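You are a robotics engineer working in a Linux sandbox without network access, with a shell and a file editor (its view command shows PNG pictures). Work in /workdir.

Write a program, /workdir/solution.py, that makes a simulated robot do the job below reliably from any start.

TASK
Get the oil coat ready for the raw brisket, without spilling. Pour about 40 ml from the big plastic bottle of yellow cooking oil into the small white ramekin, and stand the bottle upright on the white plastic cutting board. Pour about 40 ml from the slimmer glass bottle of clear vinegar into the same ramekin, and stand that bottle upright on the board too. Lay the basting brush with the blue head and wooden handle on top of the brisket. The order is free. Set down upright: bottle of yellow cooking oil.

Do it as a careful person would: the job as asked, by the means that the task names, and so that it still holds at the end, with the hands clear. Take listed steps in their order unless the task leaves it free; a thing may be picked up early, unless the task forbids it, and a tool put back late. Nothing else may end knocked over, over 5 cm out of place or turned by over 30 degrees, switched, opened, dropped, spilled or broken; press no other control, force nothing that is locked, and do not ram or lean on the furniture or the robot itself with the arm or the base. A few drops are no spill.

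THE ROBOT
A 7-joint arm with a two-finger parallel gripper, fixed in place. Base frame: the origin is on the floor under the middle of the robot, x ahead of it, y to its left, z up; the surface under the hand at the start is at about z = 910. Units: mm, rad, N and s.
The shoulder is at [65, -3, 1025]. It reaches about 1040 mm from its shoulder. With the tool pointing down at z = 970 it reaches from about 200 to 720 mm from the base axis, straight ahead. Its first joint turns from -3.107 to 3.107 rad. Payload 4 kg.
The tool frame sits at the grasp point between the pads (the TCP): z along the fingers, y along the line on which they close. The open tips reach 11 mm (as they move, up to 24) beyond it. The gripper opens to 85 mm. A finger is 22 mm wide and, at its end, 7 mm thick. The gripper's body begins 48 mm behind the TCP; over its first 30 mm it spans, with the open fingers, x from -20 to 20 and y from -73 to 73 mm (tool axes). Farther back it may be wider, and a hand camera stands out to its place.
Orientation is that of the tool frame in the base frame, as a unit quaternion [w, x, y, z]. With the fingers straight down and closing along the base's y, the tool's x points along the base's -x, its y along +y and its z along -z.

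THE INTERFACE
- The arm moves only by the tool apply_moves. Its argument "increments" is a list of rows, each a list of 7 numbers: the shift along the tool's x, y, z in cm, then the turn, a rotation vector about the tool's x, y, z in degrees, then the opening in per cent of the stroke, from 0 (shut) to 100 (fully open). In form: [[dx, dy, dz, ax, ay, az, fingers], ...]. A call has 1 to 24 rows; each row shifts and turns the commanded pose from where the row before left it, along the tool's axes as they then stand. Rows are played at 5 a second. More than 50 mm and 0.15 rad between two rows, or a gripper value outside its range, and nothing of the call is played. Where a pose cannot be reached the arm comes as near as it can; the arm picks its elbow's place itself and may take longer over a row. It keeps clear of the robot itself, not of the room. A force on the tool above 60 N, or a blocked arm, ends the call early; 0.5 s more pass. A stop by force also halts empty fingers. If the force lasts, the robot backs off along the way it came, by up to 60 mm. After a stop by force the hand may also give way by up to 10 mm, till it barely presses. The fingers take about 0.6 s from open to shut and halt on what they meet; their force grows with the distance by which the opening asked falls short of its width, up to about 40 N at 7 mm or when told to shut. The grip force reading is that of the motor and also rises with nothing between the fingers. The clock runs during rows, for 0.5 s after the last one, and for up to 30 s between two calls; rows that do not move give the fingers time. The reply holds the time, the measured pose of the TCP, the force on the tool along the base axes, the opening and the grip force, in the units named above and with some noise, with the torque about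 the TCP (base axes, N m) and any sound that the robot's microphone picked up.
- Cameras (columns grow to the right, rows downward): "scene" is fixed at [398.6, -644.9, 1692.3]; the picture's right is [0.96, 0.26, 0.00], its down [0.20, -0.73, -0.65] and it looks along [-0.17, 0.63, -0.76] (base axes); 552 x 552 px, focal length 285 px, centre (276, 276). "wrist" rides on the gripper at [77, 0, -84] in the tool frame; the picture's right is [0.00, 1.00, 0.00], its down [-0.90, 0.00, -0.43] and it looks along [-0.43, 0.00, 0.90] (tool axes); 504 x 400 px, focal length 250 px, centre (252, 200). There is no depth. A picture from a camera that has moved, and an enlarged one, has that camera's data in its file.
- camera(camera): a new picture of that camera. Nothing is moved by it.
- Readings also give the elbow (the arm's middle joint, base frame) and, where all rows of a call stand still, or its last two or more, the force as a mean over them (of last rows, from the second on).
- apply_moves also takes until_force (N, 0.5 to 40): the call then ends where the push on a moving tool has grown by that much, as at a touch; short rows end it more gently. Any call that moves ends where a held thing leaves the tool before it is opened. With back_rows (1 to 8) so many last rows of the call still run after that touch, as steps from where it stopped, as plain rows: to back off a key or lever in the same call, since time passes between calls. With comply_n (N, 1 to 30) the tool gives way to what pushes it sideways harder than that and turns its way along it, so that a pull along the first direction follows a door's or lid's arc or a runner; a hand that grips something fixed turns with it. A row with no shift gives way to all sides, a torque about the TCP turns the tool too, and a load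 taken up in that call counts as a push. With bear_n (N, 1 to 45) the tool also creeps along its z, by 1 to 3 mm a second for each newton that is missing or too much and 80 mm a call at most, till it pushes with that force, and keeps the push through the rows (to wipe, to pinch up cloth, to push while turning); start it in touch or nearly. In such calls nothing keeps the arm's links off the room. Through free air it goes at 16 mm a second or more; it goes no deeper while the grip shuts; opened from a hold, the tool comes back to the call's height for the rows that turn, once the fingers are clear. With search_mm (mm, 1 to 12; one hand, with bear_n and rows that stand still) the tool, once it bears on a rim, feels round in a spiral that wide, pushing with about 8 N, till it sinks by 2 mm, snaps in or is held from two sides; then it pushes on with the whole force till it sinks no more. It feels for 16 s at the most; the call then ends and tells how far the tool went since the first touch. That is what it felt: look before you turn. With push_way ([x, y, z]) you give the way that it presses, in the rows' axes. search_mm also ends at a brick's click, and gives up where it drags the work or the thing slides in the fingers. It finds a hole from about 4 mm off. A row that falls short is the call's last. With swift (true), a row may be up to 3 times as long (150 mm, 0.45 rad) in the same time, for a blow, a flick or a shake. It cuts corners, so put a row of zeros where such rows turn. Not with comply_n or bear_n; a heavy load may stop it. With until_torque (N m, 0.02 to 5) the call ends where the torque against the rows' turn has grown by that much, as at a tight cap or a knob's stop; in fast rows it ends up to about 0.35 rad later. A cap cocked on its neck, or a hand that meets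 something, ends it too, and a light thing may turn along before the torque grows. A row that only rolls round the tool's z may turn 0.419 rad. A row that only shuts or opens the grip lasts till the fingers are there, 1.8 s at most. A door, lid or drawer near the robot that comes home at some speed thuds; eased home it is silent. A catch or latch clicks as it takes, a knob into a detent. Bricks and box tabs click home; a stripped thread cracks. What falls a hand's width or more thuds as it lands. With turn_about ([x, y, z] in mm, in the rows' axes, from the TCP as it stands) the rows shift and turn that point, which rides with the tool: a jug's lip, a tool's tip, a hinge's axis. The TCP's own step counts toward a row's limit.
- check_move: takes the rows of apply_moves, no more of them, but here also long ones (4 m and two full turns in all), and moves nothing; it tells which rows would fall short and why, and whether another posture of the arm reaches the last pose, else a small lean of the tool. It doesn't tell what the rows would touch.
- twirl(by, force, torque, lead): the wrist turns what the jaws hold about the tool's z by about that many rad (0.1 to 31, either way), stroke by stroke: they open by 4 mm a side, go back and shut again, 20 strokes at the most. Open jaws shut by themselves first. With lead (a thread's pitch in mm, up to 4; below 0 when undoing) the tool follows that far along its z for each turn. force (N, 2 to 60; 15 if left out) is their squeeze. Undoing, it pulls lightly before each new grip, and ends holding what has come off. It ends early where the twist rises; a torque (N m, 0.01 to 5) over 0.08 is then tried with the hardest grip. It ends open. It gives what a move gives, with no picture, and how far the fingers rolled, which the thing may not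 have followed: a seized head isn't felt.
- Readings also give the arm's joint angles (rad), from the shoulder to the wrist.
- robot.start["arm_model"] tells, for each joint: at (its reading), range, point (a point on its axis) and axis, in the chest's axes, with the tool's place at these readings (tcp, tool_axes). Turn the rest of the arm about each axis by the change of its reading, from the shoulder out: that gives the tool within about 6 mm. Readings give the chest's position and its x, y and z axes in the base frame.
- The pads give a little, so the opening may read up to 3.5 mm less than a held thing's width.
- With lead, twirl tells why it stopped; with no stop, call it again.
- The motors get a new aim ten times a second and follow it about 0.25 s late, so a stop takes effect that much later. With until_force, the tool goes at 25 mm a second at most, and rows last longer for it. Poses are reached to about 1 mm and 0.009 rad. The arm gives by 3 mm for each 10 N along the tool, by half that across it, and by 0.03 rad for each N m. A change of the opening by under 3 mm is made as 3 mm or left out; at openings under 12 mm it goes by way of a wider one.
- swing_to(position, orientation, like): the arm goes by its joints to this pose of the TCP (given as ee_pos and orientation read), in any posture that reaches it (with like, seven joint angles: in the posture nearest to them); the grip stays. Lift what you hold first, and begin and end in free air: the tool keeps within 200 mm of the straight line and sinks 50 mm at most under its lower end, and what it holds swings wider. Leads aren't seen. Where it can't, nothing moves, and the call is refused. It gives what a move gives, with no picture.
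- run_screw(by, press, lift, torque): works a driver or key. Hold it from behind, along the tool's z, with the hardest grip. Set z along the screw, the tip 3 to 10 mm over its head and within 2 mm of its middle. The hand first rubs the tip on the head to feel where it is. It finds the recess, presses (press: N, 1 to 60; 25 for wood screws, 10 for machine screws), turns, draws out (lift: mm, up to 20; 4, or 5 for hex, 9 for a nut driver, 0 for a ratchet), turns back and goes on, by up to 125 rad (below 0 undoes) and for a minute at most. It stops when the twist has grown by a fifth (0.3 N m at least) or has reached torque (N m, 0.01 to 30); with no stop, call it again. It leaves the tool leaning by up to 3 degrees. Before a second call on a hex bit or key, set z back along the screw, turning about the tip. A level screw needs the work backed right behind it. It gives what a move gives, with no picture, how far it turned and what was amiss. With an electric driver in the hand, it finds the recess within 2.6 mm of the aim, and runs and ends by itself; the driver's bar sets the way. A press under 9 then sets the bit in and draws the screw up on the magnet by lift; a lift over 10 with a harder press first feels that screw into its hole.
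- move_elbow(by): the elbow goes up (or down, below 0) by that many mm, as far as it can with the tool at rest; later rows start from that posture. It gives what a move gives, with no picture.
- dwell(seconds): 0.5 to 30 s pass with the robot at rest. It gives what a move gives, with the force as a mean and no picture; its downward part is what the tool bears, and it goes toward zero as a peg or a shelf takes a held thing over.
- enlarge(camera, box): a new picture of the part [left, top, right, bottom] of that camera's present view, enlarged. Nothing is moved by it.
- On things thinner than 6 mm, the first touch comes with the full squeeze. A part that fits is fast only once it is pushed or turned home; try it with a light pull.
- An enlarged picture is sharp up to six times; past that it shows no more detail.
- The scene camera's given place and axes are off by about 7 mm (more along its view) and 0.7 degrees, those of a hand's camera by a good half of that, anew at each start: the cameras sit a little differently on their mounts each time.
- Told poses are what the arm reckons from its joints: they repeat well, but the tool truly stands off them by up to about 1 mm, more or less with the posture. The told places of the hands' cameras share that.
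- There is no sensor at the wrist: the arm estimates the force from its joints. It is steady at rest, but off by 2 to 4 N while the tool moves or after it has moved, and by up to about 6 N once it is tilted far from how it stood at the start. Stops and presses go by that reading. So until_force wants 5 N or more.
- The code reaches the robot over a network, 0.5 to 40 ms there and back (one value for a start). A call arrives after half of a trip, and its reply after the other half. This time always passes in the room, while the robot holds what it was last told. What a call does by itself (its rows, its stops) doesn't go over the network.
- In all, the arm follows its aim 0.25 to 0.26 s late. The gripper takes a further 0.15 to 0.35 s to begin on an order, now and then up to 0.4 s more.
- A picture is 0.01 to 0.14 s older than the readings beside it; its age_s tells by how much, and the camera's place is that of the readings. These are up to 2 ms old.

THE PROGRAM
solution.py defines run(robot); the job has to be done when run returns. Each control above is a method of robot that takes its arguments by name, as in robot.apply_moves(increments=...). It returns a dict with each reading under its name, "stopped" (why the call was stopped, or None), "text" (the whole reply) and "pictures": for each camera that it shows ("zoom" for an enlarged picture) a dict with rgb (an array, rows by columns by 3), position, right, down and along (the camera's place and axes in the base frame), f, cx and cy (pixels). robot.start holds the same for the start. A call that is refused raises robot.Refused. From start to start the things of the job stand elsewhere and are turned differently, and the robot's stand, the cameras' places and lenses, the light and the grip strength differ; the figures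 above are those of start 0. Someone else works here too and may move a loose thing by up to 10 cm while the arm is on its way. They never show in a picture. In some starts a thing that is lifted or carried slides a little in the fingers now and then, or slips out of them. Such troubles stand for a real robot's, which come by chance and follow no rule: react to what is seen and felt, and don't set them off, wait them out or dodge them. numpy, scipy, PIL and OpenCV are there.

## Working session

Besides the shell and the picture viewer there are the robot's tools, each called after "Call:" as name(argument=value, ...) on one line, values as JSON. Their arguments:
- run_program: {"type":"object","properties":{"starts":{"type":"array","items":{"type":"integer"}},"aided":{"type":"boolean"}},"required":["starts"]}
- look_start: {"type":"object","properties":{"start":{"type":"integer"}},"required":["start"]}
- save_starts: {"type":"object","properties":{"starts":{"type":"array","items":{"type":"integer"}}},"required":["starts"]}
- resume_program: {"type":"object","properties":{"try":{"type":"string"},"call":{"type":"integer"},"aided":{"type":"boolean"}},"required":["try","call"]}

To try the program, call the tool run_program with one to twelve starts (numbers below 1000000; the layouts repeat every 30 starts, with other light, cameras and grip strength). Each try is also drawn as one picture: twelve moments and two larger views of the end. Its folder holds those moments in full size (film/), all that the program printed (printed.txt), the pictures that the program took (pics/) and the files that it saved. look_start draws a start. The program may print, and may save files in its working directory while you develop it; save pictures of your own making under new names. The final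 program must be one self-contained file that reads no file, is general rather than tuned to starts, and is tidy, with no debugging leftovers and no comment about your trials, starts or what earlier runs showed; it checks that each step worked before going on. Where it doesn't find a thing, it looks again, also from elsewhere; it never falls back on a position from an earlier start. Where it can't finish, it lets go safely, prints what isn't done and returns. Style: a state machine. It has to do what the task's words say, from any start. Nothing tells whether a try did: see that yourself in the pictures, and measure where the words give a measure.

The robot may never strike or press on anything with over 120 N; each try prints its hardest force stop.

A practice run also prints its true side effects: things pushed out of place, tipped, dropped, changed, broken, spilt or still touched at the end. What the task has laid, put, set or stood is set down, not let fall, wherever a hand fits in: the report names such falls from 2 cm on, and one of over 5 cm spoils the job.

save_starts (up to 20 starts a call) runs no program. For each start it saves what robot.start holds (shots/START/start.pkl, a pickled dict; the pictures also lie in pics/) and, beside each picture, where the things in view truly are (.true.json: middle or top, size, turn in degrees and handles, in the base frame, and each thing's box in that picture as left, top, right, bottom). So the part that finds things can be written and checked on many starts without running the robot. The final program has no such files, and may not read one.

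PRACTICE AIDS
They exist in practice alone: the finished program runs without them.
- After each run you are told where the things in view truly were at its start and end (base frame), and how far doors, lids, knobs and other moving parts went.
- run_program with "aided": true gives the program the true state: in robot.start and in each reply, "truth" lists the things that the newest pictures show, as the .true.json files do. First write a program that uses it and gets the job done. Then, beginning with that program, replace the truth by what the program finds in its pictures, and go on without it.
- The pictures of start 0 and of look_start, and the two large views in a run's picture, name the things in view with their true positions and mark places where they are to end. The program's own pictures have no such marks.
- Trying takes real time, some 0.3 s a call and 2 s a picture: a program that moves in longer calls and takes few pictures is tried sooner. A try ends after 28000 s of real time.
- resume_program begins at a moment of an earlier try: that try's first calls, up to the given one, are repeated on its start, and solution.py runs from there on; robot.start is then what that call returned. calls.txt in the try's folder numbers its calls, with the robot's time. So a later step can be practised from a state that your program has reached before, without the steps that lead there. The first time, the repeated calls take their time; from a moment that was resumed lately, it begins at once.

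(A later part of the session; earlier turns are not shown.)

View /workdir/dev/m.png

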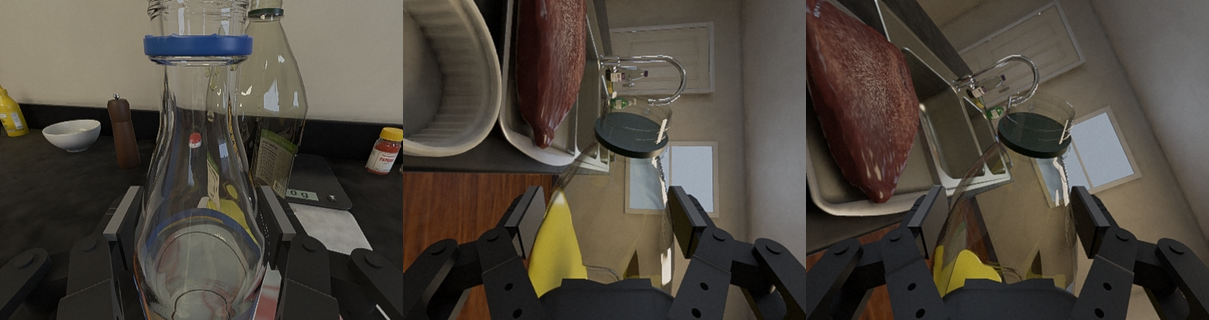

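```bash
cd /workdir; ls; ls src dev runs 2>/dev/null | head -120; wc -l src/*; cat dev/log.py; cat dev/build.sh
```

```text
__pycache__
dev
pics
runs
shots
solution.py
src
start0
dev:
H1.npy
H10.npy
H15.npy
H16.npy
H2.npy
H20.npy
H21.npy
H23.npy
H28.npy
H4.npy
H7.npy
ba.py
base.py
build.sh
cover.py
cover2.py
cover3.py
cover4.py
crop.py
dump.py
dump2.py
e1.py
e2.py
e3.py
e4.py
e5.py
e6.py
e7.py
e8.py
e9.py
ed.py
exp_hold.py
exp_slide.py
exp_survey.py
kin.py
last.sh
lay.py
lg.sh
list.py
log.py
m.png
mkwalls.py
mont.py
mounts.pkl
over.py
picat.py
plantest.py
pourmap.py
rect.py
ringset.pkl
sift_mount.py
surveys.pkl
surveys.py
t.py
t10.py
t11.py
t12.py
t13.py
t14.py
t15.py
t16.py
t2.py
t20.py
t21.py
t22.py
t23.py
t24.py
t25.py
t26.py
t27.py
t28.py
t29.py
t3.py
t30.py
t31.py
t32.py
t33.py
t34.py
t35.py
t36.py
t37.py
t4.py
t5.py
t6.py
t7.py
t8.py
t9.py
truth.py
unroll.py
vis.py
walls_019_start25.pkl
walls_019_start3.pkl
walls_024_start25.pkl
walls_024_start3.pkl

runs:
003_start0
004_start0
005_start27
006_start0
007_start0
008_start0
009_start0
010_start0
011_start0
012_start0
012_start11
012_start13
012_start2
012_start21
012_start4
013_start18
013_start25
013_start3
013_start9
014_start18
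014_start25
014_start3
014_start9
  125 src/a_head.py
  462 src/b_plan.py
  110 src/c_arm.py
  107 src/d_view.py
  411 src/e_find.py
  543 src/f_job.py
 1758 total


# ---- dev logging
import time as _time, pickle as _pickle
_D=[]
np.set_printoptions(precision=1,suppress=True,linewidth=200)
_NM={'oil':'bottle of cooking oil','vinegar':'bottle of vinegar','ramekin':'rub bowl','brush':'basting brush','brisket':'raw beef brisket','board':'meat board'}
_T={}; _K={}; Job.MOST_TROUBLES=4; _J=[]; _F=open('log.txt','w')
def _p(*a): print(*a,file=_F,flush=True)
def _note(truth):
    for t in truth or []:
        c=np.array(t.get('centre',t.get('top')),float); old=_T.get(t['name']); j=_J[0]
        held=j.hold is not None and _NM[j.hold.bottle.name]==t['name'] or (j.brush_held is not None and t['name']==_NM['brush'])
        if old is not None and t['name'] in _NM.values() and not held and np.linalg.norm(c-old['c'])>3: _p('   TRUTH',t['name'],old['c'],'->',c,'tilt',t.get('tilt'),'at',j.arm.time)
        _T[t['name']]=dict(t,c=c)
def _err(n,p):
    t=_T.get(_NM[n]); return None if t is None or p is None else np.asarray(p)[:2]-t['c'][:2]
def _look(self):
    r=self.robot.camera(camera='wrist'); _note(r.get('truth'))
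    _D.append(dict(t=self.arm.time,tcp=self.arm.tcp,axes=self.arm.axes,mount=self.mount,balance=self.balance,state=_K.get('state'),bottle=self.hold and self.hold.bottle.name,ramekin=self.ramekin,truth={n:(t['c'],t.get('yaw'),t.get('tilt')) for n,t in _T.items() if n in _NM.values()})); _pickle.dump(_D,open('looks.pkl','wb'))
    return View(r['pictures']['wrist'],self.mount,self.balance)
Job.look=_look
def _wrap(owner,name,after):
    get=owner.get if isinstance(owner,dict) else lambda n:getattr(owner,n); f=get(name)
    def g(*a,**k):
        t0=_time.process_time(); r=f(*a,**k); after(a,r,round(_time.process_time()-t0,1)); return r
    if isinstance(owner,dict): owner[name]=g
    else: setattr(owner,name,g)
def _state(n):
    f=getattr(Job,n)
    def g(self):
        if not _J: _J.append(self); _note(self.robot.start.get('truth'))
        _K['state']=n; _p('==',n,self.arm.time,'cpu',round(_time.process_time()))
        try: return f(self)
        except Exception as e: _p('!!',n,repr(e),self.arm.time); raise
    setattr(Job,n,g)
for _n in ('survey','choose','grasp','pour','stand','pick_brush','lay_brush','recover'): _state(_n)
_G=globals(); _r=lambda x:None if x is None else round(float(x),2)
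for _n in ('find_board','find_ramekin','find_oil','find_vinegar','find_brush','find_brisket'): _wrap(_G,_n,lambda a,r,t,n=_n:_p('  ',n,r[0],_r(r[1]),'cpu',t))
_wrap(_G,'calibrate',lambda a,r,t:_p('   mount',r[0][:3],np.degrees(r[0][3:])*10,_r(r[3])))
_wrap(_G,'find_ring',lambda a,r,t:a[5]>26 and _p('   ring',None if r[0] is None else a[3].T@(r[0]-a[2]),_r(r[1]),'vs truth',None if r[0] is None or _err(a[1].name,r[0]) is None else a[3].T@np.r_[_err(a[1].name,r[0]),0]))
_wrap(_G,'fit_ramekin',lambda a,r,t:(_K.update(agree=_r(r[1])),len(a[2])>2 and _p('   ramekin',r[0]-a[1],_r(r[1]),'vs truth',_err('ramekin',r[0]))))
_wrap(_G,'read_volume',lambda a,r,t:_p('   t',_J[0].arm.time,'tilt',_r(np.degrees(np.arccos(_J[0].arm.axes[2]@_J[0].hold.axis()))),'ml',_r(r),'peak',_r(np.nanmax(np.r_[0,wall_profile(*a[:2])[1]])),'gap',_J[0].arm.gap,'ring',_K['ring'],'ram',a[1]-_J[0].ramekin,_K['agree']))
_wrap(Job,'find_things',lambda a,r,t:_p('   errors',*[(n,_err(n,p)) for n,p in (('board',a[0].board),('ramekin',a[0].ramekin),('oil',a[0].feet.get(OIL)),('vinegar',a[0].feet.get(VINEGAR)),('brush',a[0].brush))],'brisket',a[0].brisket,'laid',a[0].brush_laid,'cpu',t))
def _hold(a,r,t):
    j,hold=a[0],a[2]; tr=_T.get(_NM[hold.bottle.name]); _K['ring']=r
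    if not _K.get('quick'): _p('   hold ring',r,'upright',np.degrees(hold.upright(r)),'bias',hold.bias,'gap',j.arm.gap,'tilt',_r(np.degrees(np.arccos(min(1,j.arm.axes[2]@hold.axis(r))))),'true',None if tr is None else (j.arm.axes.T@(tr['c']-j.arm.tcp),tr.get('tilt')),'t',j.arm.time)
_wrap(Job,'ring_in_hand',_hold)
_wrap(_G,'find_held_ring',lambda a,r,t:_K.update(quick=a[4]))
_wrap(Arm,'fingers',lambda a,r,t:_p('   fingers',a[1],'gap',a[0].gap,'tcp',a[0].tcp,'t',a[0].time))
_wrap(Arm,'swing',lambda a,r,t:_p('   swing',np.round(a[1],2).tolist(),'off',round(np.abs(a[0].joints-a[1]).max(),2),'t',a[0].time))
_wrap(Arm,'play',lambda a,r,t:r and _p('   touch',a[0].tcp,a[0].force))
_wrap(Planner,'grip',lambda a,r,t:_p('   grip',a[1].bottle.name,np.degrees(a[1].upright()[0]).round(),None if r is None else np.degrees(r).round(),'least',a[4],'cpu',t))
_wrap(Planner,'pour_route',lambda a,r,t:r[0] is not None and _p('   pour az',np.degrees([r[0].azimuth,r[0].pitch]),r[0].side,r[0].height,'gap',a[0].pour_clearance([r[0]]),'legs',len(r[1])-1,'cpu',t))
_wrap(Planner,'stand_route',lambda a,r,t:r[0] is not None and _p('   stand',r[0],np.degrees(r[1][-1,3]).round(),'legs',len(r[1])-1,'cpu',t))
_wrap(Planner,'brush_grip',lambda a,r,t:_p('   brush grip',r and (r[0],np.round(r[1][:,2],2).tolist()),'cpu',t))
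_wrap(Planner,'brush_lay',lambda a,r,t:_p('   brush lay',r and (r[0],np.round(r[1][:,2],2).tolist()),'cpu',t))
_wrap(Room,'set_clutter',lambda a,r,t:np.save('clutter.npy',a[1]))
_wrap(_G,'meat_share',lambda a,r,t:_p('   meat',_r(r)))
#!/bin/bash
cd /workdir; python3 - "$@" <<'P'
import sys
parts=[open(f'src/{n}.py').read().strip('\n') for n in ('a_head','b_plan','c_arm','d_view','e_find','f_job')]
s='\n\n\n'.join(parts)+'\n'
for extra in sys.argv[1:]: s+=open(f'dev/{extra}.py').read()
open('solution.py','w').write(s)
P
python3 -m py_compile solution.py && wc -l solution.py
```

```bash
cd /workdir; cat src/a_head* src/b_plan*
```

```text
"""Pours oil and vinegar into the ramekin, stands both bottles on the board and lays the brush on the brisket.

All lengths are mm in the base frame, and all angles are rad unless a name says otherwise.
"""
import time
from collections import Counter
from contextlib import contextmanager
from dataclasses import dataclass
from enum import Enum, auto
from itertools import product

import cv2
import numpy as np
from scipy import ndimage, optimize
from scipy.sparse import csgraph
from scipy.spatial.transform import Rotation

COUNTER = 910.0
UP = np.array([0.0, 0.0, 1.0])
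STROKE = 85.0
BACK_OFF = 95.0             # of the TCP from a bottle before it closes in
TIP_REACH = 23.0            # of nearly shut fingers beyond the TCP

BOARD_SIZE, BOARD_THICKNESS = np.array([380.0, 260.0]), 11.0
RAMEKIN_RADIUS, RAMEKIN_HEIGHT = 44.5, 46.0
BRUSH_LENGTH = 206.0
RAMEKIN_FLOOR, RAMEKIN_BORE, ML_PER_MM = 7.3, 37.5, 4.3
DOSE_ML = 40.0


@dataclass(frozen=True)
class Bottle:
    """The shape of a bottle, and how it is held and tipped. Heights count from its foot, tilts are degrees."""
    name: str
    height: float
    tiers: tuple            # (radius, top) of the stacked cylinders that enclose it
    ring_height: float      # the coloured ring on its neck
    ring_size: tuple        # its radius and width
    neck_width: float
    grip_height: float
    grip_width: float
    grip_short: float       # the TCP stops this far short of its axis
    come_down: float        # the open fingers pass this much above the grip
    hinges: tuple           # how far below the TCP it turns in the fingers: sideways, and to and fro
    sag: float              # how far it may hang back in the fingers when tipped
    ready_tilt: float       # safe anywhere
    dry_tilt: float         # from here on it may pour
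    usual_tilt: float
    last_tilt: float
    tilt_steps: tuple       # till it runs, and while it runs
    pitches: tuple          # (downward pitch of the pouring hand, its cost)

    def spheres(self):
        """Spheres (height, y, z, radius) that fill it."""
        radius = self.tiers[0][0]
        spheres = [(8, y, z, 8) for y, z, _ in circle((0, 0), radius - 8, 0, 10)]
        for height in np.arange(radius, self.height, 30.0):
            spheres.append((height, 0, 0, next(r for r, top in self.tiers if top - r / 2 > height or top == self.height)))
        return np.array(spheres, float)


OIL = Bottle(name="oil", height=286.0, tiers=((54, 205), (43, 235), (30, 260), (18, 286)), ring_height=274.0,
             ring_size=(15.5, 4.5), neck_width=29.0, grip_height=210.0, grip_width=82.0, grip_short=3.0,
             come_down=36.0, hinges=(30.0, 11.0), sag=8.0, ready_tilt=65.0, dry_tilt=87.0, usual_tilt=97.0,
             last_tilt=116.0, tilt_steps=(0.65, 0.3), pitches=((0, 0.0), (8, 1.0), (18, 3.0), (30, 6.0)))
VINEGAR = Bottle(name="vinegar", height=233.0, tiers=((33, 155), (25, 180), (16, 233)), ring_height=217.0,
                 ring_size=(15.5, 7.0), neck_width=26.0, grip_height=127.0, grip_width=65.0, grip_short=-2.0,
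                 come_down=0.0, hinges=(0.0, 0.0), sag=1.0, ready_tilt=52.0, dry_tilt=74.0, usual_tilt=84.0,
                 last_tilt=102.0, tilt_steps=(0.5, 0.25), pitches=((13, 0.0), (21, 1.5), (30, 4.0)))


class Trouble(Exception):
    """A step did not work out."""


# ---------------------------------------------------------------- geometry

def unit(v):
    return np.asarray(v, float) / np.linalg.norm(v)


def wrap(angle, period=2 * np.pi):
    return (angle + period / 2) % period - period / 2


def heading(azimuth):
    return np.stack([np.cos(azimuth), np.sin(azimuth), np.zeros_like(azimuth, dtype=float)], -1)


def turn(axis, angle):
    """Rotation matrices about one coordinate axis (0, 1 or 2)."""
    angle = np.asarray(angle, float)
    i, j = (axis + 1) % 3, (axis + 2) % 3
    out = np.zeros(angle.shape + (3, 3))
    out[..., axis, axis] = 1
    out[..., i, i] = out[..., j, j] = np.cos(angle)
    out[..., j, i], out[..., i, j] = np.sin(angle), -np.sin(angle)
    return out


def hand_axes(azimuth, pitch=0.0, roll=0.0):
    """The tool pointing along an azimuth with its camera on top, pitched down, then rolled about the fingers."""
    level = np.array([[0.0, 0.0, 1.0], [0.0, -1.0, 0.0], [1.0, 0.0, 0.0]])
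    return turn(2, azimuth) @ turn(1, pitch) @ level @ turn(2, roll)


def circle(centre, radius, z, count=48):
    return np.array([centre[0], centre[1], z]) + radius * heading(np.arange(count) * 2 * np.pi / count)


def segment_distance(points, a, b):
    along = b - a
    share = np.clip(((points - a) * along).sum(-1) / (along * along).sum(-1), 0, 1)
    return np.linalg.norm(points - a - share[..., None] * along, axis=-1)


def meeting_point(sights, z):
    """The point nearest to lines of sight (origin, direction), with a slight pull toward a height."""
    pulls = [(z * UP, 0.15 * np.outer(UP, UP))] + [(origin, np.eye(3) - np.outer(way, way)) for origin, way in sights]
    return np.linalg.solve(sum(pull for _, pull in pulls), sum(pull @ origin for origin, pull in pulls))


def on_board(board, places, margin=0.0):
    local = (places - board[:2]) @ turn(2, board[2])[:2, :2]
    return np.all(np.abs(local) < BOARD_SIZE / 2 - margin, axis=-1)
# ---------------------------------------------------------------- the robot's shape and the room

class Kinematics:
    """The arm as shoulder, elbow and wrist; its inverse keeps the elbow up."""

    def __init__(self, start):
        model = start["arm_model"]
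        points = np.array(model["point"] + [model["tcp"]]) + start["chest position"]
        self.shoulder = np.array([points[0, 0], points[0, 1], points[1, 2]])
        self.upper, self.fore, self.hand = np.linalg.norm(points[[3, 5, 7]] - points[[1, 3, 5]], axis=1)
        self.low, self.high = np.array(model["range"]).T

    def forward(self, q):
        """TCP, tool axes and elbow for rows of joint angles."""
        upper = turn(2, q[:, 0]) @ turn(1, q[:, 1])
        fore = upper @ turn(2, -q[:, 2]) @ turn(1, q[:, 3])
        axes = fore @ turn(2, -q[:, 4]) @ turn(1, q[:, 5]) @ turn(2, np.pi - q[:, 6])
        elbow = self.shoulder + self.upper * upper[:, :, 2]
        return elbow + self.fore * fore[:, :, 2] + self.hand * axes[:, :, 2], axes, elbow

    def inverse(self, tcp, axes, bend):
        """Joint angles for poses, with the wrist bent down (1) or up (-1). Out of reach gives a straight elbow."""
        reach = tcp - self.hand * axes[:, :, 2] - self.shoulder
        span = np.linalg.norm(reach, axis=1)
        q = np.zeros((len(reach), 7))
        q[:, 0] = np.arctan2(reach[:, 1], reach[:, 0])
        q[:, 3] = np.arccos(np.clip((span ** 2 - self.upper ** 2 - self.fore ** 2) / (2 * self.upper * self.fore), -1, 1))
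        q[:, 1] = np.arccos(reach[:, 2] / span) - np.arctan2(self.fore * np.sin(q[:, 3]),
                                                             self.upper + self.fore * np.cos(q[:, 3]))
        rest = (turn(2, q[:, 0]) @ turn(1, q[:, 1] + q[:, 3])).transpose(0, 2, 1) @ axes @ turn(2, np.pi)
        q[:, 5] = bend * np.arccos(np.clip(rest[:, 2, 2], -1, 1))
        q[:, 4] = -np.arctan2(bend * rest[:, 1, 2], bend * rest[:, 0, 2])
        q[:, 6] = -np.arctan2(bend * rest[:, 2, 1], -bend * rest[:, 2, 0])
        return q

    def slack(self, q):
        """How far the nearest joint is from its end, or the elbow from being stretched."""
        return np.minimum(np.minimum(q - self.low, self.high - q).min(1), q[:, 3] - 0.25)


def hand_spheres(gap):
    """Spheres (x, y, z, radius; tool frame) round the wrist, the gripper and its cameras."""
    half = gap / 2
    spheres = [(0, 0, z, 46) for z in (-310, -265, -220, -175, -130)] + [(0, 0, -88, 40), (77, 0, -92, 27)]
    for side in (-1, 1):
        spheres += [(58, side * 25, -160, 28), (0, side * (36 + half / 5), -72, 28),
                    (0, side * (20 + half * 0.8), -38, 19), (0, side * (half + 6), -12, 14),
                    (0, side * (half + 3), 12 - half / 4, 12)]
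    return np.array(spheres, float)


def raised(state, height):
    return state + [0, 0, height, 0, 0, 0]


def advanced(state, distance):
    return state + [*(distance * heading(state[3])), 0, 0, 0]


def standing(hold, foot, azimuth):
    """The hand state in which the held bottle stands straight with its foot at a place."""
    angles = azimuth, *hold.upright()
    return np.array([*(foot - hand_axes(*angles) @ hold.point(0)), *angles])


class SideHold:
    """A bottle held from the side by a level hand. It may slide and turn in the fingers; its ring shows how."""
    OPEN_GAP = STROKE

    def __init__(self, bottle):
        self.bottle, self.width, self.come_down, self.bend = bottle, bottle.grip_width, bottle.come_down, -1
        self.ring = np.array([bottle.ring_height - bottle.grip_height, 0.0, bottle.grip_short])     # in the tool frame
        self.bias = np.zeros(3)     # how far off the camera saw the ring while the bottle still stood
        self.view = None            # the picture in which the ring was last placed

    def axis(self, ring=None):
        """Up the bottle, in the tool frame."""
        x, y, z = self.ring if ring is None else ring
        return unit([1.0, y / (x + self.bottle.hinges[0]), (z - self.bottle.grip_short) / (x + self.bottle.hinges[1])])

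    def upright(self, ring=None):
        """The hand's pitch and roll at which the bottle stands straight."""
        x, y, z = self.axis(ring)
        return -np.arcsin(z), -np.arctan2(y, x)

    def frame(self, ring=None):
        """The bottle's axes in the tool frame, x up the bottle."""
        return hand_axes(0.0, *self.upright(ring)).T @ hand_axes(0.0)

    def point(self, height):
        return self.ring + (height - self.bottle.ring_height) * self.axis()

    def sag(self):
        """How much further it may yet hang back."""
        return max(0.02, np.radians(self.bottle.sag) - abs(self.axis()[1]))

    def spheres(self):
        """Spheres round the hand and the bottle, wherever it may yet sag."""
        spheres = self.bottle.spheres()
        spheres[:, :3] = self.point(0) + spheres[:, :3] @ self.frame().T
        sag = np.outer(np.minimum(spheres[:, 0], 0), [0, self.sag(), 0, 0])
        return np.vstack([hand_spheres(self.width), spheres + sag, spheres - sag])

    def approach(self, foot, azimuth):
        """Hand states: a look from above, the stand-off, halfway, round the bottle, and down to the grip."""
        bottle = self.bottle
        grip = advanced(np.array([*(foot + bottle.grip_height * UP), azimuth, 0.0, 0.0]), -bottle.grip_short)
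        over = raised(grip, self.come_down)
        look = raised(advanced(grip, -BACK_OFF), bottle.height + 40 - bottle.grip_height)
        return np.array([look, advanced(over, -BACK_OFF), advanced(over, -BACK_OFF / 2), over, grip])


class NeckHold:
    """A bottle that hangs by its ring from a hand that slants down. It can be moved so, but not poured from."""
    OPEN_GAP = 70.0
    RING = np.array([-4.0, 0.0, 13.0])      # in the tool frame
    SLANTS = (45, 1), (58, 1), (25, -1)     # pitch in degrees, and the wrist's bend

    def __init__(self, bottle, pitch_deg, bend):
        self.pitch, self.bend = np.radians(pitch_deg), bend
        self.bottle, self.width, self.come_down = bottle, bottle.neck_width, 0.0

    def upright(self):
        return self.pitch, 0.0

    def point(self, height):
        return self.RING + (height - self.bottle.ring_height) * hand_axes(0.0, self.pitch)[2]

    def spheres(self):
        spheres = self.bottle.spheres()
        spheres[:, :3] = self.point(0) + spheres[:, 2::-1] @ hand_axes(0.0, self.pitch)
        return np.vstack([hand_spheres(self.OPEN_GAP), spheres])

    def approach(self, foot, azimuth):
        """Hand states: a first look, a closer one, and round the neck."""
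        grip = standing(self, foot, azimuth)
        return np.array([raised(advanced(grip, -110.0), 30.0), raised(advanced(grip, -50.0), 10.0), grip])


class Room:
    """What the arm has to keep clear of: the counter, a height map of the clutter, and the job's things."""
    CELL = 10.0
    CORNER = np.array([-400.0, -900.0, COUNTER])
    SHAPE = (150, 200, 52)
    MAST = np.array([[-58.0, 168.0, 700.0], [-50.0, 168.0, 1800.0]])
    HEAD = np.array([[-20.0, 168.0, 1520.0], [-20.0, 168.0, 1700.0]])

    def __init__(self, kinematics):
        self.kin = kinematics
        self.things = {}
        self.set_clutter(np.zeros(self.SHAPE[:2]))

    def set_clutter(self, heights):
        self.heights = heights
        solid = np.arange(self.SHAPE[2]) * self.CELL < np.maximum(heights + self.CELL / 2, 1)[:, :, None]
        self.field = ndimage.distance_transform_edt(~solid).astype(np.float32) * self.CELL

    def set_thing(self, name, foot, tiers):
        self.things[name] = [(foot[0], foot[1], radius, foot[2] + top) for radius, top in tiers]

    @contextmanager
    def supposing(self, name, foot, tiers):
        """For a while, a thing stands elsewhere, or with no foot is gone."""
        things = self.things
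        self.things = {key: value for key, value in things.items() if key != name}
        if foot is not None:
            self.set_thing(name, foot, tiers)
        yield
        self.things = things

    def distance(self, points, without=()):
        index = np.moveaxis((points - self.CORNER) / self.CELL, -1, 0)
        out = ndimage.map_coordinates(self.field, index, order=1, mode="nearest")
        for name, tiers in self.things.items():
            if name not in without:
                off = np.hypot(points[..., 0] - tiers[0][0], points[..., 1] - tiers[0][1])
                for _, _, radius, top in tiers:
                    out = np.minimum(out, np.hypot(np.maximum(off - radius, 0), np.maximum(points[..., 2] - top, 0)))
        return out

    def clearance(self, q, spheres, without=()):
        """The least gap round the arm and the given tool spheres in each posture; negative at a joint's end."""
        kin = self.kin
        tcp, axes, elbow = kin.forward(q)
        wrist = tcp - kin.hand * axes[:, :, 2]
        share = np.linspace(0.15, 1, 6)[None, :, None]
        links = np.concatenate([kin.shoulder + share * (elbow - kin.shoulder)[:, None],
                                elbow[:, None] + share * (wrist - elbow)[:, None]], 1)
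        tool = tcp[:, None] + spheres[:, :3] @ axes.transpose(0, 2, 1)
        points = np.concatenate([links, tool], 1)
        radii = np.concatenate([np.full(links.shape[1], 48.0), spheres[:, 3]])
        gap = np.minimum(self.distance(points, without), segment_distance(points, *self.MAST) - 32)
        gap = (np.minimum(gap, segment_distance(points, *self.HEAD) - 95) - radii).min(1)
        own = np.minimum(segment_distance(tool, kin.shoulder - 300 * UP, kin.shoulder),
                         segment_distance(tool, kin.shoulder, elbow[:, None]))
        gap = np.minimum(gap, (own - 52 - spheres[:, 3]).min(1))
        return np.minimum(gap, 400 * (kin.slack(q) - 0.05))


# ---------------------------------------------------------------- planning

def between(a, b, scale, step=15.0):
    """States on the straight line from a to b, about a step apart."""
    count = max(2, int(np.linalg.norm((b - a) * scale) / step) + 2)
    return a + np.linspace(0, 1, count)[:, None] * (b - a)


def find_route(start, goal, vias, clearance, scale, margin):
    """The shortest chain of straight legs over the vias that keeps the margin, or as much of it as its ends allow."""
    ends = clearance(np.array([start, goal]))
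    nodes = np.vstack([start, goal, vias[clearance(vias) > margin + 5]])
    cost = np.linalg.norm((nodes[:, None] - nodes[None]) * scale, axis=2) + 40.0
    checked = set()
    for _ in range(400):
        _, before = csgraph.dijkstra(cost, indices=0, return_predecessors=True)
        if before[1] < 0:
            return None
        chain = [1]
        while chain[-1] != 0:
            chain.append(before[chain[-1]])
        for leg in zip(chain, chain[1:]):
            if leg in checked:
                continue
            states = between(nodes[leg[0]], nodes[leg[1]], scale)
            near = [end - 2 + 0.1 * np.maximum(np.linalg.norm((states - node) * scale, axis=1) - 30, 0)
                    for end, node in zip(ends, nodes)]
            if np.any(clearance(states) < np.minimum(margin, np.minimum(*near))):
                cost[leg] = cost[leg[::-1]] = np.inf
                break
            checked.add(leg)
        else:
            return nodes[chain[::-1]]
    return None


def varied(costs, places, apart, count):
    """Indices of up to so many of the cheapest options, no two of them at about the same place."""
    costs, places = np.array(costs, float), np.reshape(places, (len(costs), -1))
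    for _ in range(count):
        if np.any(costs < np.inf):
            index = costs.argmin()
            yield index
            costs[np.linalg.norm(places - places[index], axis=1) < apart] = np.inf


def poses_of(states):
    """TCPs and tool axes for rows of hand states (x, y, z, azimuth, pitch, roll)."""
    return states[:, :3], hand_axes(*states[:, 3:].T)


@dataclass
class Pour:
    """A way of tipping a bottle over the ramekin by rolling the hand."""
    THROW = 10.0            # how far the stream lands beyond the lip
    hold: SideHold
    target: np.ndarray      # the ramekin's middle
    azimuth: float
    pitch: float
    side: int
    height: float           # of the TCP over the counter

    def angles(self, tilts_deg):
        """The hand's azimuth, pitch and roll for the bottle's tilts. It pitches late, as the liquid runs forward."""
        bottle, (x, y, z) = self.hold.bottle, self.hold.axis()
        pitch = self.pitch * np.interp(tilts_deg, (bottle.ready_tilt, bottle.dry_tilt), (0.0, 1.0))
        roll = np.arccos((np.cos(np.radians(tilts_deg)) + z * np.sin(pitch)) / (np.hypot(x, y) * np.cos(pitch)))
        return np.column_stack(np.broadcast_arrays(self.azimuth, pitch, self.side * roll - np.arctan2(y, x)))

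    def states(self, tilts_deg):
        """Hand states for the bottle's tilts. The TCP stays put, except to keep the foot and the wrist off the counter."""
        hold, bottle = self.hold, self.hold.bottle
        angles = self.angles(np.r_[bottle.usual_tilt, tilts_deg])
        axes = hand_axes(*angles.T)
        x, y, _ = self.target - axes[0] @ hold.point(bottle.height) - self.THROW * unit(axes[0] @ hold.axis())
        hang = (bottle.tiers[0][0] + bottle.grip_height * hold.sag()) * np.sin(np.radians(tilts_deg)) - axes[1:, 2] @ hold.point(0)
        z = COUNTER + self.height + np.maximum(hang - 75, 200 * (np.sin(self.pitch) - np.sin(angles[1:, 1])))
        return np.column_stack([np.full(len(z), x), np.full(len(z), y), z, angles[1:]])

    def way_in(self, beyond=()):
        """Hand states from a little above the ready tilt down to the dry tilt, and on to any tilts beyond it."""
        bottle = self.hold.bottle
        states = self.states(np.r_[bottle.ready_tilt, np.linspace(bottle.ready_tilt, bottle.dry_tilt, 4), beyond])
        states[0, 2] += 25.0
        return states

    def entry(self):
        return self.way_in()[0]


class Planner:
    """Chooses grips, pours and standing places, and the routes between them."""
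    JOINT_SCALE = np.array([600.0, 600.0, 400.0, 500.0, 250.0, 300.0, 100.0])
    STATE_SCALE = np.array([1.0, 1.0, 1.0, 250.0, 300.0, 250.0])
    AZIMUTHS = np.radians(np.arange(-150.0, 200.0, 5.0))
    EASY = 4.0              # the cost up to which a grip or a pour has ample room
    LIFT = 30.0
    RISE = 60.0
    HOVER = 130.0

    def __init__(self, kinematics, room):
        self.kin, self.room = kinematics, room
        self.random = np.random.default_rng(0)
        self.slides = Counter()

    def joints(self, states, hold):
        return self.kin.inverse(*poses_of(np.atleast_2d(states)), hold.bend)

    def clearance(self, states, hold, spheres):
        """Clearance of hand states at a bottle, which also shun the wrist's singular, straight posture."""
        q = self.joints(states.reshape(-1, 6), hold)
        gap = np.minimum(self.room.clearance(q, spheres, [hold.bottle.name]), 400 * (np.abs(q[:, 5]) - 0.1))
        return gap.reshape(states.shape[:-1])

    def swing_route(self, start, goal, spheres, without=()):
        """Postures to swing through."""
        for margin, count in ((35.0, 0), (35.0, 150), (20.0, 250), (10.0, 400)):
            blend = self.random.uniform(0, 1, (count, 1)).round() * 0.8 + self.random.uniform(0, 0.2, (count, 1))
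            vias = start + blend * (goal - start) + self.random.normal(0, 0.3, (count, 7)) * [1, 1, 0.2, 1, 1, 1.5, 0.5]
            vias[:, [1, 3]] -= self.random.uniform(0, 0.45, (count, 2))
            route = find_route(start, goal, np.vstack([vias, goal]), lambda q: self.room.clearance(q, spheres, without),
                               self.JOINT_SCALE, margin)
            if route is not None:
                return route
        return None

    def carry_route(self, start, goal, hold):
        """Hand states that bring a bottle from start to goal, tipped no further than at either end."""
        spheres = hold.spheres()
        corners = [raised(np.r_[end[:4], tipped[4:]], height)
                   for end, tipped, height in product((start, goal), (start, goal), (40, 90, 160, 240))]
        for margin, count in ((25.0, 0), (25.0, 300), (20.0, 600), (12.0, 900)):
            vias = start + self.random.uniform(0, 1, (count, 1)) * (goal - start)
            vias[:, 4:] = start[4:] + self.random.uniform(-0.3, 1.3, (count, 1)).clip(0, 1) * (goal - start)[4:]
            vias[:, :4] += self.random.normal(0, 1, (count, 4)) * [90, 90, 0, 0.45] * self.random.uniform(0, 1.4, (count, 1))
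            vias[:, 2] += self.random.uniform(0, 1, count) ** 2 * count / 2.5
            route = find_route(start, goal, np.vstack([vias, corners]), lambda states: self.clearance(states, hold, spheres),
                               self.STATE_SCALE, margin)
            if route is not None:
                return route
        return None

    def grip_clearance(self, hold, foot):
        """For each azimuth, the room for the open hand to come to a standing bottle and lift it."""
        states = np.array([hold.approach(foot, azimuth) for azimuth in self.AZIMUTHS])
        states = np.concatenate([states, (states[:, :1] + states[:, 1:2]) / 2, raised(states[:, -1:], self.RISE)], 1)
        return self.clearance(states, hold, hand_spheres(hold.OPEN_GAP)).min(1)

    def pour_clearance(self, pours):
        hold = pours[0].hold
        states = np.array([pour.way_in(hold.bottle.usual_tilt + np.array([-4, 2, 8])) for pour in pours])
        return self.clearance(states, hold, hold.spheres()).min(1)

    def pours(self, hold, target, sides=(-1, 1)):
        """(cost, pour) for the ways of pouring that have room.

        A higher hand pitches more, to keep the ramekin in sight. Pitch costs more once the bottle has slid.
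        """
        found = []
        for pitch_deg, pitch_cost in hold.bottle.pitches:
            pours = [Pour(hold, target, azimuth, np.radians(pitch_deg + (height - 100) / 3), side, height)
                     for azimuth, side, height in product(self.AZIMUTHS, sides, (100.0, 112.0, 124.0))]
            pitch_cost += self.slides[hold.bottle] * pitch_deg / 15
            found += [(30 / (gap - 2) + (pour.height - 100) / 12 + pitch_cost, pour)
                      for pour, gap in zip(pours, self.pour_clearance(pours)) if gap > 6]
        return found

    def travel(self, hold, states, others):
        """Costs for going from each of some hand states to each of others."""
        return 0.6 * np.abs(self.joints(states, hold)[:, None] - self.joints(others, hold))[..., [0, 4]].sum(-1)

    def pour_route(self, start, hold, pours):
        """The best of the (cost, pour) options that can be reached from a hand state, and the route to it."""
        if pours:
            entries = np.array([pour.entry() for _, pour in pours])
            for index in varied(self.travel(hold, start, entries)[0] + [cost for cost, _ in pours], entries[:, 3:], 0.4, 5):
                route = self.carry_route(start, entries[index], hold)
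                if route is not None:
                    return pours[index][1], route
        return None, None

    def grip(self, hold, foot, faces, most_cost, onward):
        """The azimuth to take a bottle from, or None: with room round the hand, square to flat faces, and a way on.

        onward is the ramekin's foot for a side hold, and the spots to stand the bottle on for a neck hold.
        """
        gaps = self.grip_clearance(hold, foot)
        lifted = np.array([raised(hold.approach(foot, azimuth)[-1], self.LIFT) for azimuth in self.AZIMUTHS])
        costs = np.where(gaps > max(7, 48 / most_cost), 48 / np.maximum(gaps, 1), np.inf)
        if faces is not None:
            askew = np.abs(wrap(self.AZIMUTHS - faces, np.pi / 2))
            costs += np.where(askew < 0.2, (askew / 0.12) ** 2, np.inf)
        if isinstance(hold, NeckHold):
            costs += 0.3 * np.abs(self.joints(lifted, hold)[:, 4])
        else:
            onward = [(cost, pour) for cost, pour in self.pours(hold, onward) if cost < most_cost]
            if not onward:
                return None
            entries = np.array([pour.entry() for _, pour in onward])
            costs += (self.travel(hold, lifted, entries) + [cost for cost, _ in onward]).min(1)
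        route = self.stand_route if isinstance(hold, NeckHold) else self.pour_route
        for index in varied(costs, self.AZIMUTHS, 0.3, 4):
            if route(lifted[index], hold, onward)[1] is not None:
                return self.AZIMUTHS[index]
        return None

    def stand_route(self, start, hold, spots):
        """The best of the (cost, foot) spots at which a level hand has room round the bottle, and the route to over it."""
        costs, goals = [], []
        square = np.abs(wrap(self.AZIMUTHS[:, None] - self.AZIMUTHS, np.pi / 2)) < 0.01
        for cost, foot in spots:
            gaps = self.grip_clearance(SideHold(hold.bottle), foot)
            if isinstance(hold, NeckHold):
                gaps = (square * gaps).max(1)
            states = np.array([standing(hold, foot + self.LIFT * UP, azimuth) for azimuth in self.AZIMUTHS])
            fits = np.min([gaps, self.grip_clearance(hold, foot), self.clearance(states, hold, hold.spheres())], 0) > 12
            costs.extend(np.where(fits, cost + 60 / np.maximum(gaps, 1) + self.travel(hold, start, states)[0], np.inf))
            goals.extend(states)
        for index in varied(costs, goals * self.STATE_SCALE, 120.0, 6):
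            route = self.carry_route(start, goals[index], hold)
            if route is not None:
                return spots[index // len(self.AZIMUTHS)][1], route
        return None, None

    def top_joints(self, tcp, axes):
        """Postures, with the wrist bent down, on the way from hovering over a pose to the pose itself."""
        tcps = tcp - np.linspace(self.HOVER, 0, 5)[:, None] * axes[:, 2]
        return self.kin.inverse(tcps, np.array([axes] * 5), 1)

    def top_cost(self, tcp, axes):
        """A cost for coming down to a pose with the finger tips near a surface."""
        spheres = hand_spheres(STROKE / 2)
        joints = self.top_joints(tcp, axes)
        gap = self.room.clearance(joints, spheres[spheres[:, 2] < -50]).min()
        return 40 / gap if gap > 8 and np.ptp(joints, axis=0).max() < 1 else np.inf

    def brush_grip(self, brush, support, board):
        """The TCP and tool axes that take the brush by its handle, leaning no more than the reach demands."""
        options = []
        for along, flip, pitch_deg, lean_deg in product((-20, -5, -40, -60), (0, np.pi), (90, 75, 105, 60, 120, 48),
                                                        (0, -8, 8, -15, 15)):
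            pitch, lean = np.radians([pitch_deg, lean_deg])
            axes = turn(2, brush[2] + flip) @ turn(0, lean) @ hand_axes(0.0, pitch)
            tips = np.array([*brush[:2], support]) + along * heading(brush[2])
            dip = 11 * abs(axes[2, 0]) + 16 * abs(axes[2, 1])
            tcp = tips + dip * UP - TIP_REACH * axes[:, 2]
            corners = tips + np.array(list(product((-16, 16), (-28, 28), (0,)))) @ turn(2, brush[2]).T
            astride = np.any(on_board(board, corners[:, :2]) != on_board(board, tips[:2]))
            cost = abs(along + 20) / 40 + ((pitch_deg - 90) / 25) ** 2 + abs(lean_deg) / 5 + 5 * astride
            options.append((cost + self.top_cost(tcp, axes), tcp, axes))
        cost, tcp, axes = min(options, key=lambda option: option[0])
        return (tcp, axes) if cost < np.inf else None

    def brush_lay(self, grip, brush, support, brisket, top, joints):
        """The TCP and tool axes that put the brush in the same grip on the middle of the brisket, best along it."""
        options = []
        for flip, askew in product((0, np.pi), np.radians([0, -15, 15, -30, 30, -50, 50, 90])):
            spin = turn(2, brisket[2] + flip + askew - brush[2])
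            tcp, axes = [*brisket[:2], top] + spin @ (grip[0] - [*brush[:2], support]), spin @ grip[1]
            winding = 0.2 * np.abs(self.top_joints(tcp, axes)[0] - joints).max()
            options.append((3 * askew ** 2 + winding + self.top_cost(tcp, axes), tcp, axes))
        cost, tcp, axes = min(options, key=lambda option: option[0])
        return (tcp, axes) if cost < np.inf else None
```

```bash
cd /workdir; cat src/c_arm* src/d_view*
```

```text
# ---------------------------------------------------------------- moving

class Lost(Trouble):
    """The held thing has left the fingers."""


class Slid(Trouble):
    """The held bottle sits badly in the fingers."""


class Arm:
    """Sends moves to the robot, keeps the commanded pose, and raises Trouble where a move does not arrive."""

    def __init__(self, robot, kinematics):
        self.robot, self.kin = robot, kinematics
        self.opening = 100.0
        self.note(robot.start)
        self.aim = self.tcp, self.axes

    def note(self, reply):
        self.time, self.gap = reply["t"], reply["finger_gap"]
        self.tcp, self.joints = np.array(reply["ee_pos"], float), np.array(reply["joint angles"], float)
        self.axes = Rotation.from_quat(np.roll(reply["orientation"], -1)).as_matrix()
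        self.force = np.array(reply.get("mean force", reply["force"]), float)
        return reply

    def state(self):
        """The commanded pose as a hand state, its azimuth unwound as the first joint is."""
        tcp, axes = self.aim
        azimuth = self.joints[0] + wrap(np.arctan2(axes[1, 2], axes[0, 2]) - self.joints[0])
        return np.array([*tcp, azimuth, -np.arcsin(axes[2, 2]), np.arctan2(-axes[2, 1], axes[2, 0])])

    def play(self, poses, **options):
        """One row to each pose. Tells whether a touch that was asked for has ended the move."""
        rows, (tcp, axes) = [], self.aim
        for next_tcp, next_axes in poses:
            spin = Rotation.from_matrix(axes.T @ next_axes).as_rotvec(degrees=True)
            rows.append([*map(float, axes.T @ (next_tcp - tcp) / 10), *map(float, spin), self.opening])
            tcp, axes = next_tcp, next_axes
        reply = self.note(self.robot.apply_moves(increments=rows, **options))
        short = any("out of reach" in key for key in reply)
        self.aim = (self.tcp, self.axes) if reply["stopped"] or short else (tcp, axes)
        self.check(reply["stopped"], touch_wanted="until_force" in options)
        if short:
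            raise Trouble("a pose was out of reach")
        return bool(reply["stopped"])

    @staticmethod
    def check(stopped, touch_wanted=False):
        if stopped and "left the tool" in stopped:
            raise Lost("the held thing left the fingers")
        if stopped and not touch_wanted:
            raise Trouble(f"a move was stopped: {stopped}")

    def glide(self, states, step=25.0, **options):
        """Along a chain of hand states, easing in and out."""
        length = np.r_[0, np.cumsum(np.linalg.norm(np.diff(states, axis=0) * Planner.STATE_SCALE, axis=1) + 1e-6)]
        calls = int(length[-1] / (20 * step)) + 1
        count = int(length[-1] / calls / step) + (3 if length[-1] > step else 1)
        speed = np.minimum(1, np.minimum(np.arange(count) + 1, count - np.arange(count)) / 2.5)
        for call in range(calls):
            at = length[-1] * (call + np.cumsum(speed) / speed.sum()) / calls
            path = np.column_stack([np.interp(at, length, column) for column in states.T])
            if self.play(zip(*poses_of(path)), **options):
                return True
        return False

    def line(self, tcp, axes, step=20.0, **options):
        """Straight to a pose."""
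        start, start_axes = self.aim
        spin = Rotation.from_matrix(start_axes.T @ axes).as_rotvec()
        count = int(max(np.linalg.norm(tcp - start) / step, np.linalg.norm(spin) / 0.1)) + 1
        poses = [(start + share * (tcp - start), start_axes @ Rotation.from_rotvec(share * spin).as_matrix())
                 for share in np.arange(1, count + 1) / count]
        return any(self.play(poses[first:first + 24], **options) for first in range(0, count, 24))

    def shift(self, by, step=20.0, **options):
        return self.line(self.aim[0] + by, self.aim[1], step, **options)

    def touch(self, expected, beyond, force, step=1.6):
        """Slowly to a place and beyond it; tells whether a touch came. An early one counts only if it comes again."""
        axes, before = self.aim[1], np.full(3, np.inf)
        while self.line(expected + beyond, axes, step, until_force=force):
            left = np.linalg.norm(expected + beyond - self.tcp) - np.linalg.norm(beyond)
            if left < 4 or np.linalg.norm(self.tcp - before) < 2:
                return True
            before = self.tcp
        return False

    def swing(self, joints):
        """To a posture, by the joints; in halves where the robot will not go there at once."""
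        tcp, axes, _ = self.kin.forward(joints[None])
        orientation = np.roll(Rotation.from_matrix(axes[0]).as_quat(), 1)
        try:
            reply = self.robot.swing_to(position=tcp[0].tolist(), orientation=orientation.tolist(), like=joints.tolist())
        except self.robot.Refused:
            if np.abs(joints - self.joints).max() < 0.4:
                raise Trouble("a swing was refused") from None
            self.swing((self.joints + joints) / 2)
            return self.swing(joints)
        self.note(reply)
        self.aim = (self.tcp, self.axes) if reply["stopped"] else (tcp[0], axes[0])
        self.check(reply["stopped"])

    def fingers(self, opening):
        self.opening = float(opening)
        self.play([self.aim] * 3)

    def rest(self, seconds):
        self.note(self.robot.dwell(seconds=seconds))
# ---------------------------------------------------------------- pictures

class View:
    """A picture with its camera. The mount is a correction (shift, rotation vector) in the camera's own axes."""

    def __init__(self, picture, mount=np.zeros(6), balance=np.ones(3)):
        self.picture = picture
        self.rgb = (np.asarray(picture["rgb"]) * balance).astype(np.float32)
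        self.size = np.array(self.rgb.shape[1::-1])
        self.f, self.centre = picture["f"], np.array([picture["cx"], picture["cy"]])
        self.valid = np.ones(self.rgb.shape[:2], np.float32)
        self.set_mount(mount)

    def set_mount(self, mount):
        told = np.array([self.picture[key] for key in ("right", "down", "along")], float)
        self.position = self.picture["position"] + mount[:3] @ told
        self.axes = Rotation.from_rotvec(mount[3:]).as_matrix() @ told

    def depth(self, points):
        return (points - self.position) @ self.axes[2]

    def project(self, points):
        local = (points - self.position) @ self.axes.T
        return self.centre + self.f * local[..., :2] / np.maximum(local[..., 2:], 1e-3)

    def rays(self, pixels):
        flat = (pixels - self.centre) / self.f
        return flat @ self.axes[:2] + self.axes[2]

    def on_plane(self, pixels, z):
        rays = self.rays(pixels)
        return self.position + rays * ((z - self.position[2]) / rays[..., 2:])

    def homography(self, z):
        """Maps (x, y, 1) on a level plane to array indices (column, row, 1) in the picture."""
        lens = np.array([[self.f, 0, self.centre[0] - 0.5], [0, self.f, self.centre[1] - 0.5], [0, 0, 1]])
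        return lens @ self.axes @ np.column_stack([np.eye(3)[:, :2], z * UP - self.position])

    def sample(self, image, pixels):
        """An image's values at a grid of pixels; NaN outside the picture and on the fingers."""
        at = np.clip(pixels - 0.5, -9999, 9999).astype(np.float32)
        values = cv2.remap(image, at, None, cv2.INTER_LINEAR, borderMode=cv2.BORDER_REPLICATE)
        values[cv2.remap(self.valid, at, None, cv2.INTER_LINEAR) < 0.99] = np.nan
        return values


def outline_edges(view, image, points, reach):
    """Where the image drops across the outline of a convex shape: (model points as blends, normals, found pixels)."""
    pixels, front = view.project(points), np.flatnonzero(view.depth(points) > 12)
    hull = front[cv2.convexHull(pixels[front].astype(np.float32), returnPoints=False)[:, 0]]
    ends = np.column_stack([hull, np.roll(hull, -1)])
    sides = pixels[ends[:, 1]] - pixels[ends[:, 0]]
    lengths = np.linalg.norm(sides, axis=1) + 1e-9
    run = np.cumsum(lengths)
    at = np.linspace(0, run[-1], int(min(run[-1], 6000)), endpoint=False)
    side = np.searchsorted(run, at)
    share = 1 - (run[side] - at) / lengths[side]
    places = pixels[ends[side, 0]] + share[:, None] * sides[side]
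    inside = np.flatnonzero(np.all((places > 0) & (places < view.size), axis=1))
    chosen = np.r_[0, inside[::len(inside) // 160 + 1]]
    at, side, share = at[chosen], side[chosen], share[chosen]
    blend = np.zeros((len(at), len(points)))
    blend[np.arange(len(at)), ends[side, 0]], blend[np.arange(len(at)), ends[side, 1]] = 1 - share, share
    normals = sides[side, ::-1] * [1, -1] / lengths[side, None]
    scale = view.f / view.depth(blend @ points)
    offsets = np.maximum(reach * scale, 2.5)[:, None] * np.linspace(-1, 1, 41)
    grid = (blend @ pixels)[:, None] + offsets[..., None] * normals[:, None]
    drop = -ndimage.gaussian_filter1d(view.sample(image, grid), 1.5, axis=1, order=1, mode="nearest")
    seen = np.isfinite(drop[:, 20])
    drop = np.nan_to_num(drop)
    best = drop.argmax(1)
    height = drop.max(1) * 4 * np.maximum(1, 1 / (offsets[:, 1] - offsets[:, 0]) / 1.5)
    peak = np.maximum(drop - 0.6 * drop.max(1, keepdims=True), 0) * (np.abs(np.arange(41) - best[:, None]) <= 5) + 1e-12
    found = (grid * peak[..., None]).sum(1) / peak.sum(1)[:, None]
    return blend[seen], (normals / scale[:, None])[seen], found[seen], height[seen]


def fit_outlines(model, guess, spread, reaches, contrast):
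    """Adjusts a model till the outlines of its convex shapes lie on the images' edges.

    model(params) gives a list of (view, image, the shape's points). Returns the parameters, and the share
    of the visible outlines along which an edge agrees.
    """
    params, agree = np.array(guess, float), 0.0
    for reach in reaches:
        edges, visible = {}, 0
        for index, (view, image, points) in enumerate(model(params)):
            if view.depth(points.mean(0)) > 30:
                *parts, height = outline_edges(view, image, points, reach)
                visible += len(height)
                if np.any(height > contrast):
                    edges[index] = [part[height > contrast] for part in parts]
        if sum(len(blend) for blend, _, _ in edges.values()) < 20:
            return params, 0.0

        def misses(trial):
            sights = model(trial)
            return np.concatenate([((blend @ sights[index][0].project(sights[index][2]) - found) * normals).sum(1)
                                   for index, (blend, normals, found) in edges.items()])

        def cost(trial):
            miss = misses(trial) / (0.1 * reach + 0.2)
            return np.r_[np.sign(miss) * np.sqrt(np.log1p(miss ** 2)), (trial - guess) / spread]

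        params = optimize.least_squares(cost, params, x_scale=spread, max_nfev=15).x
        agree = (np.abs(misses(params)) < 0.5 * reach).sum() / visible
    return params, agree
```

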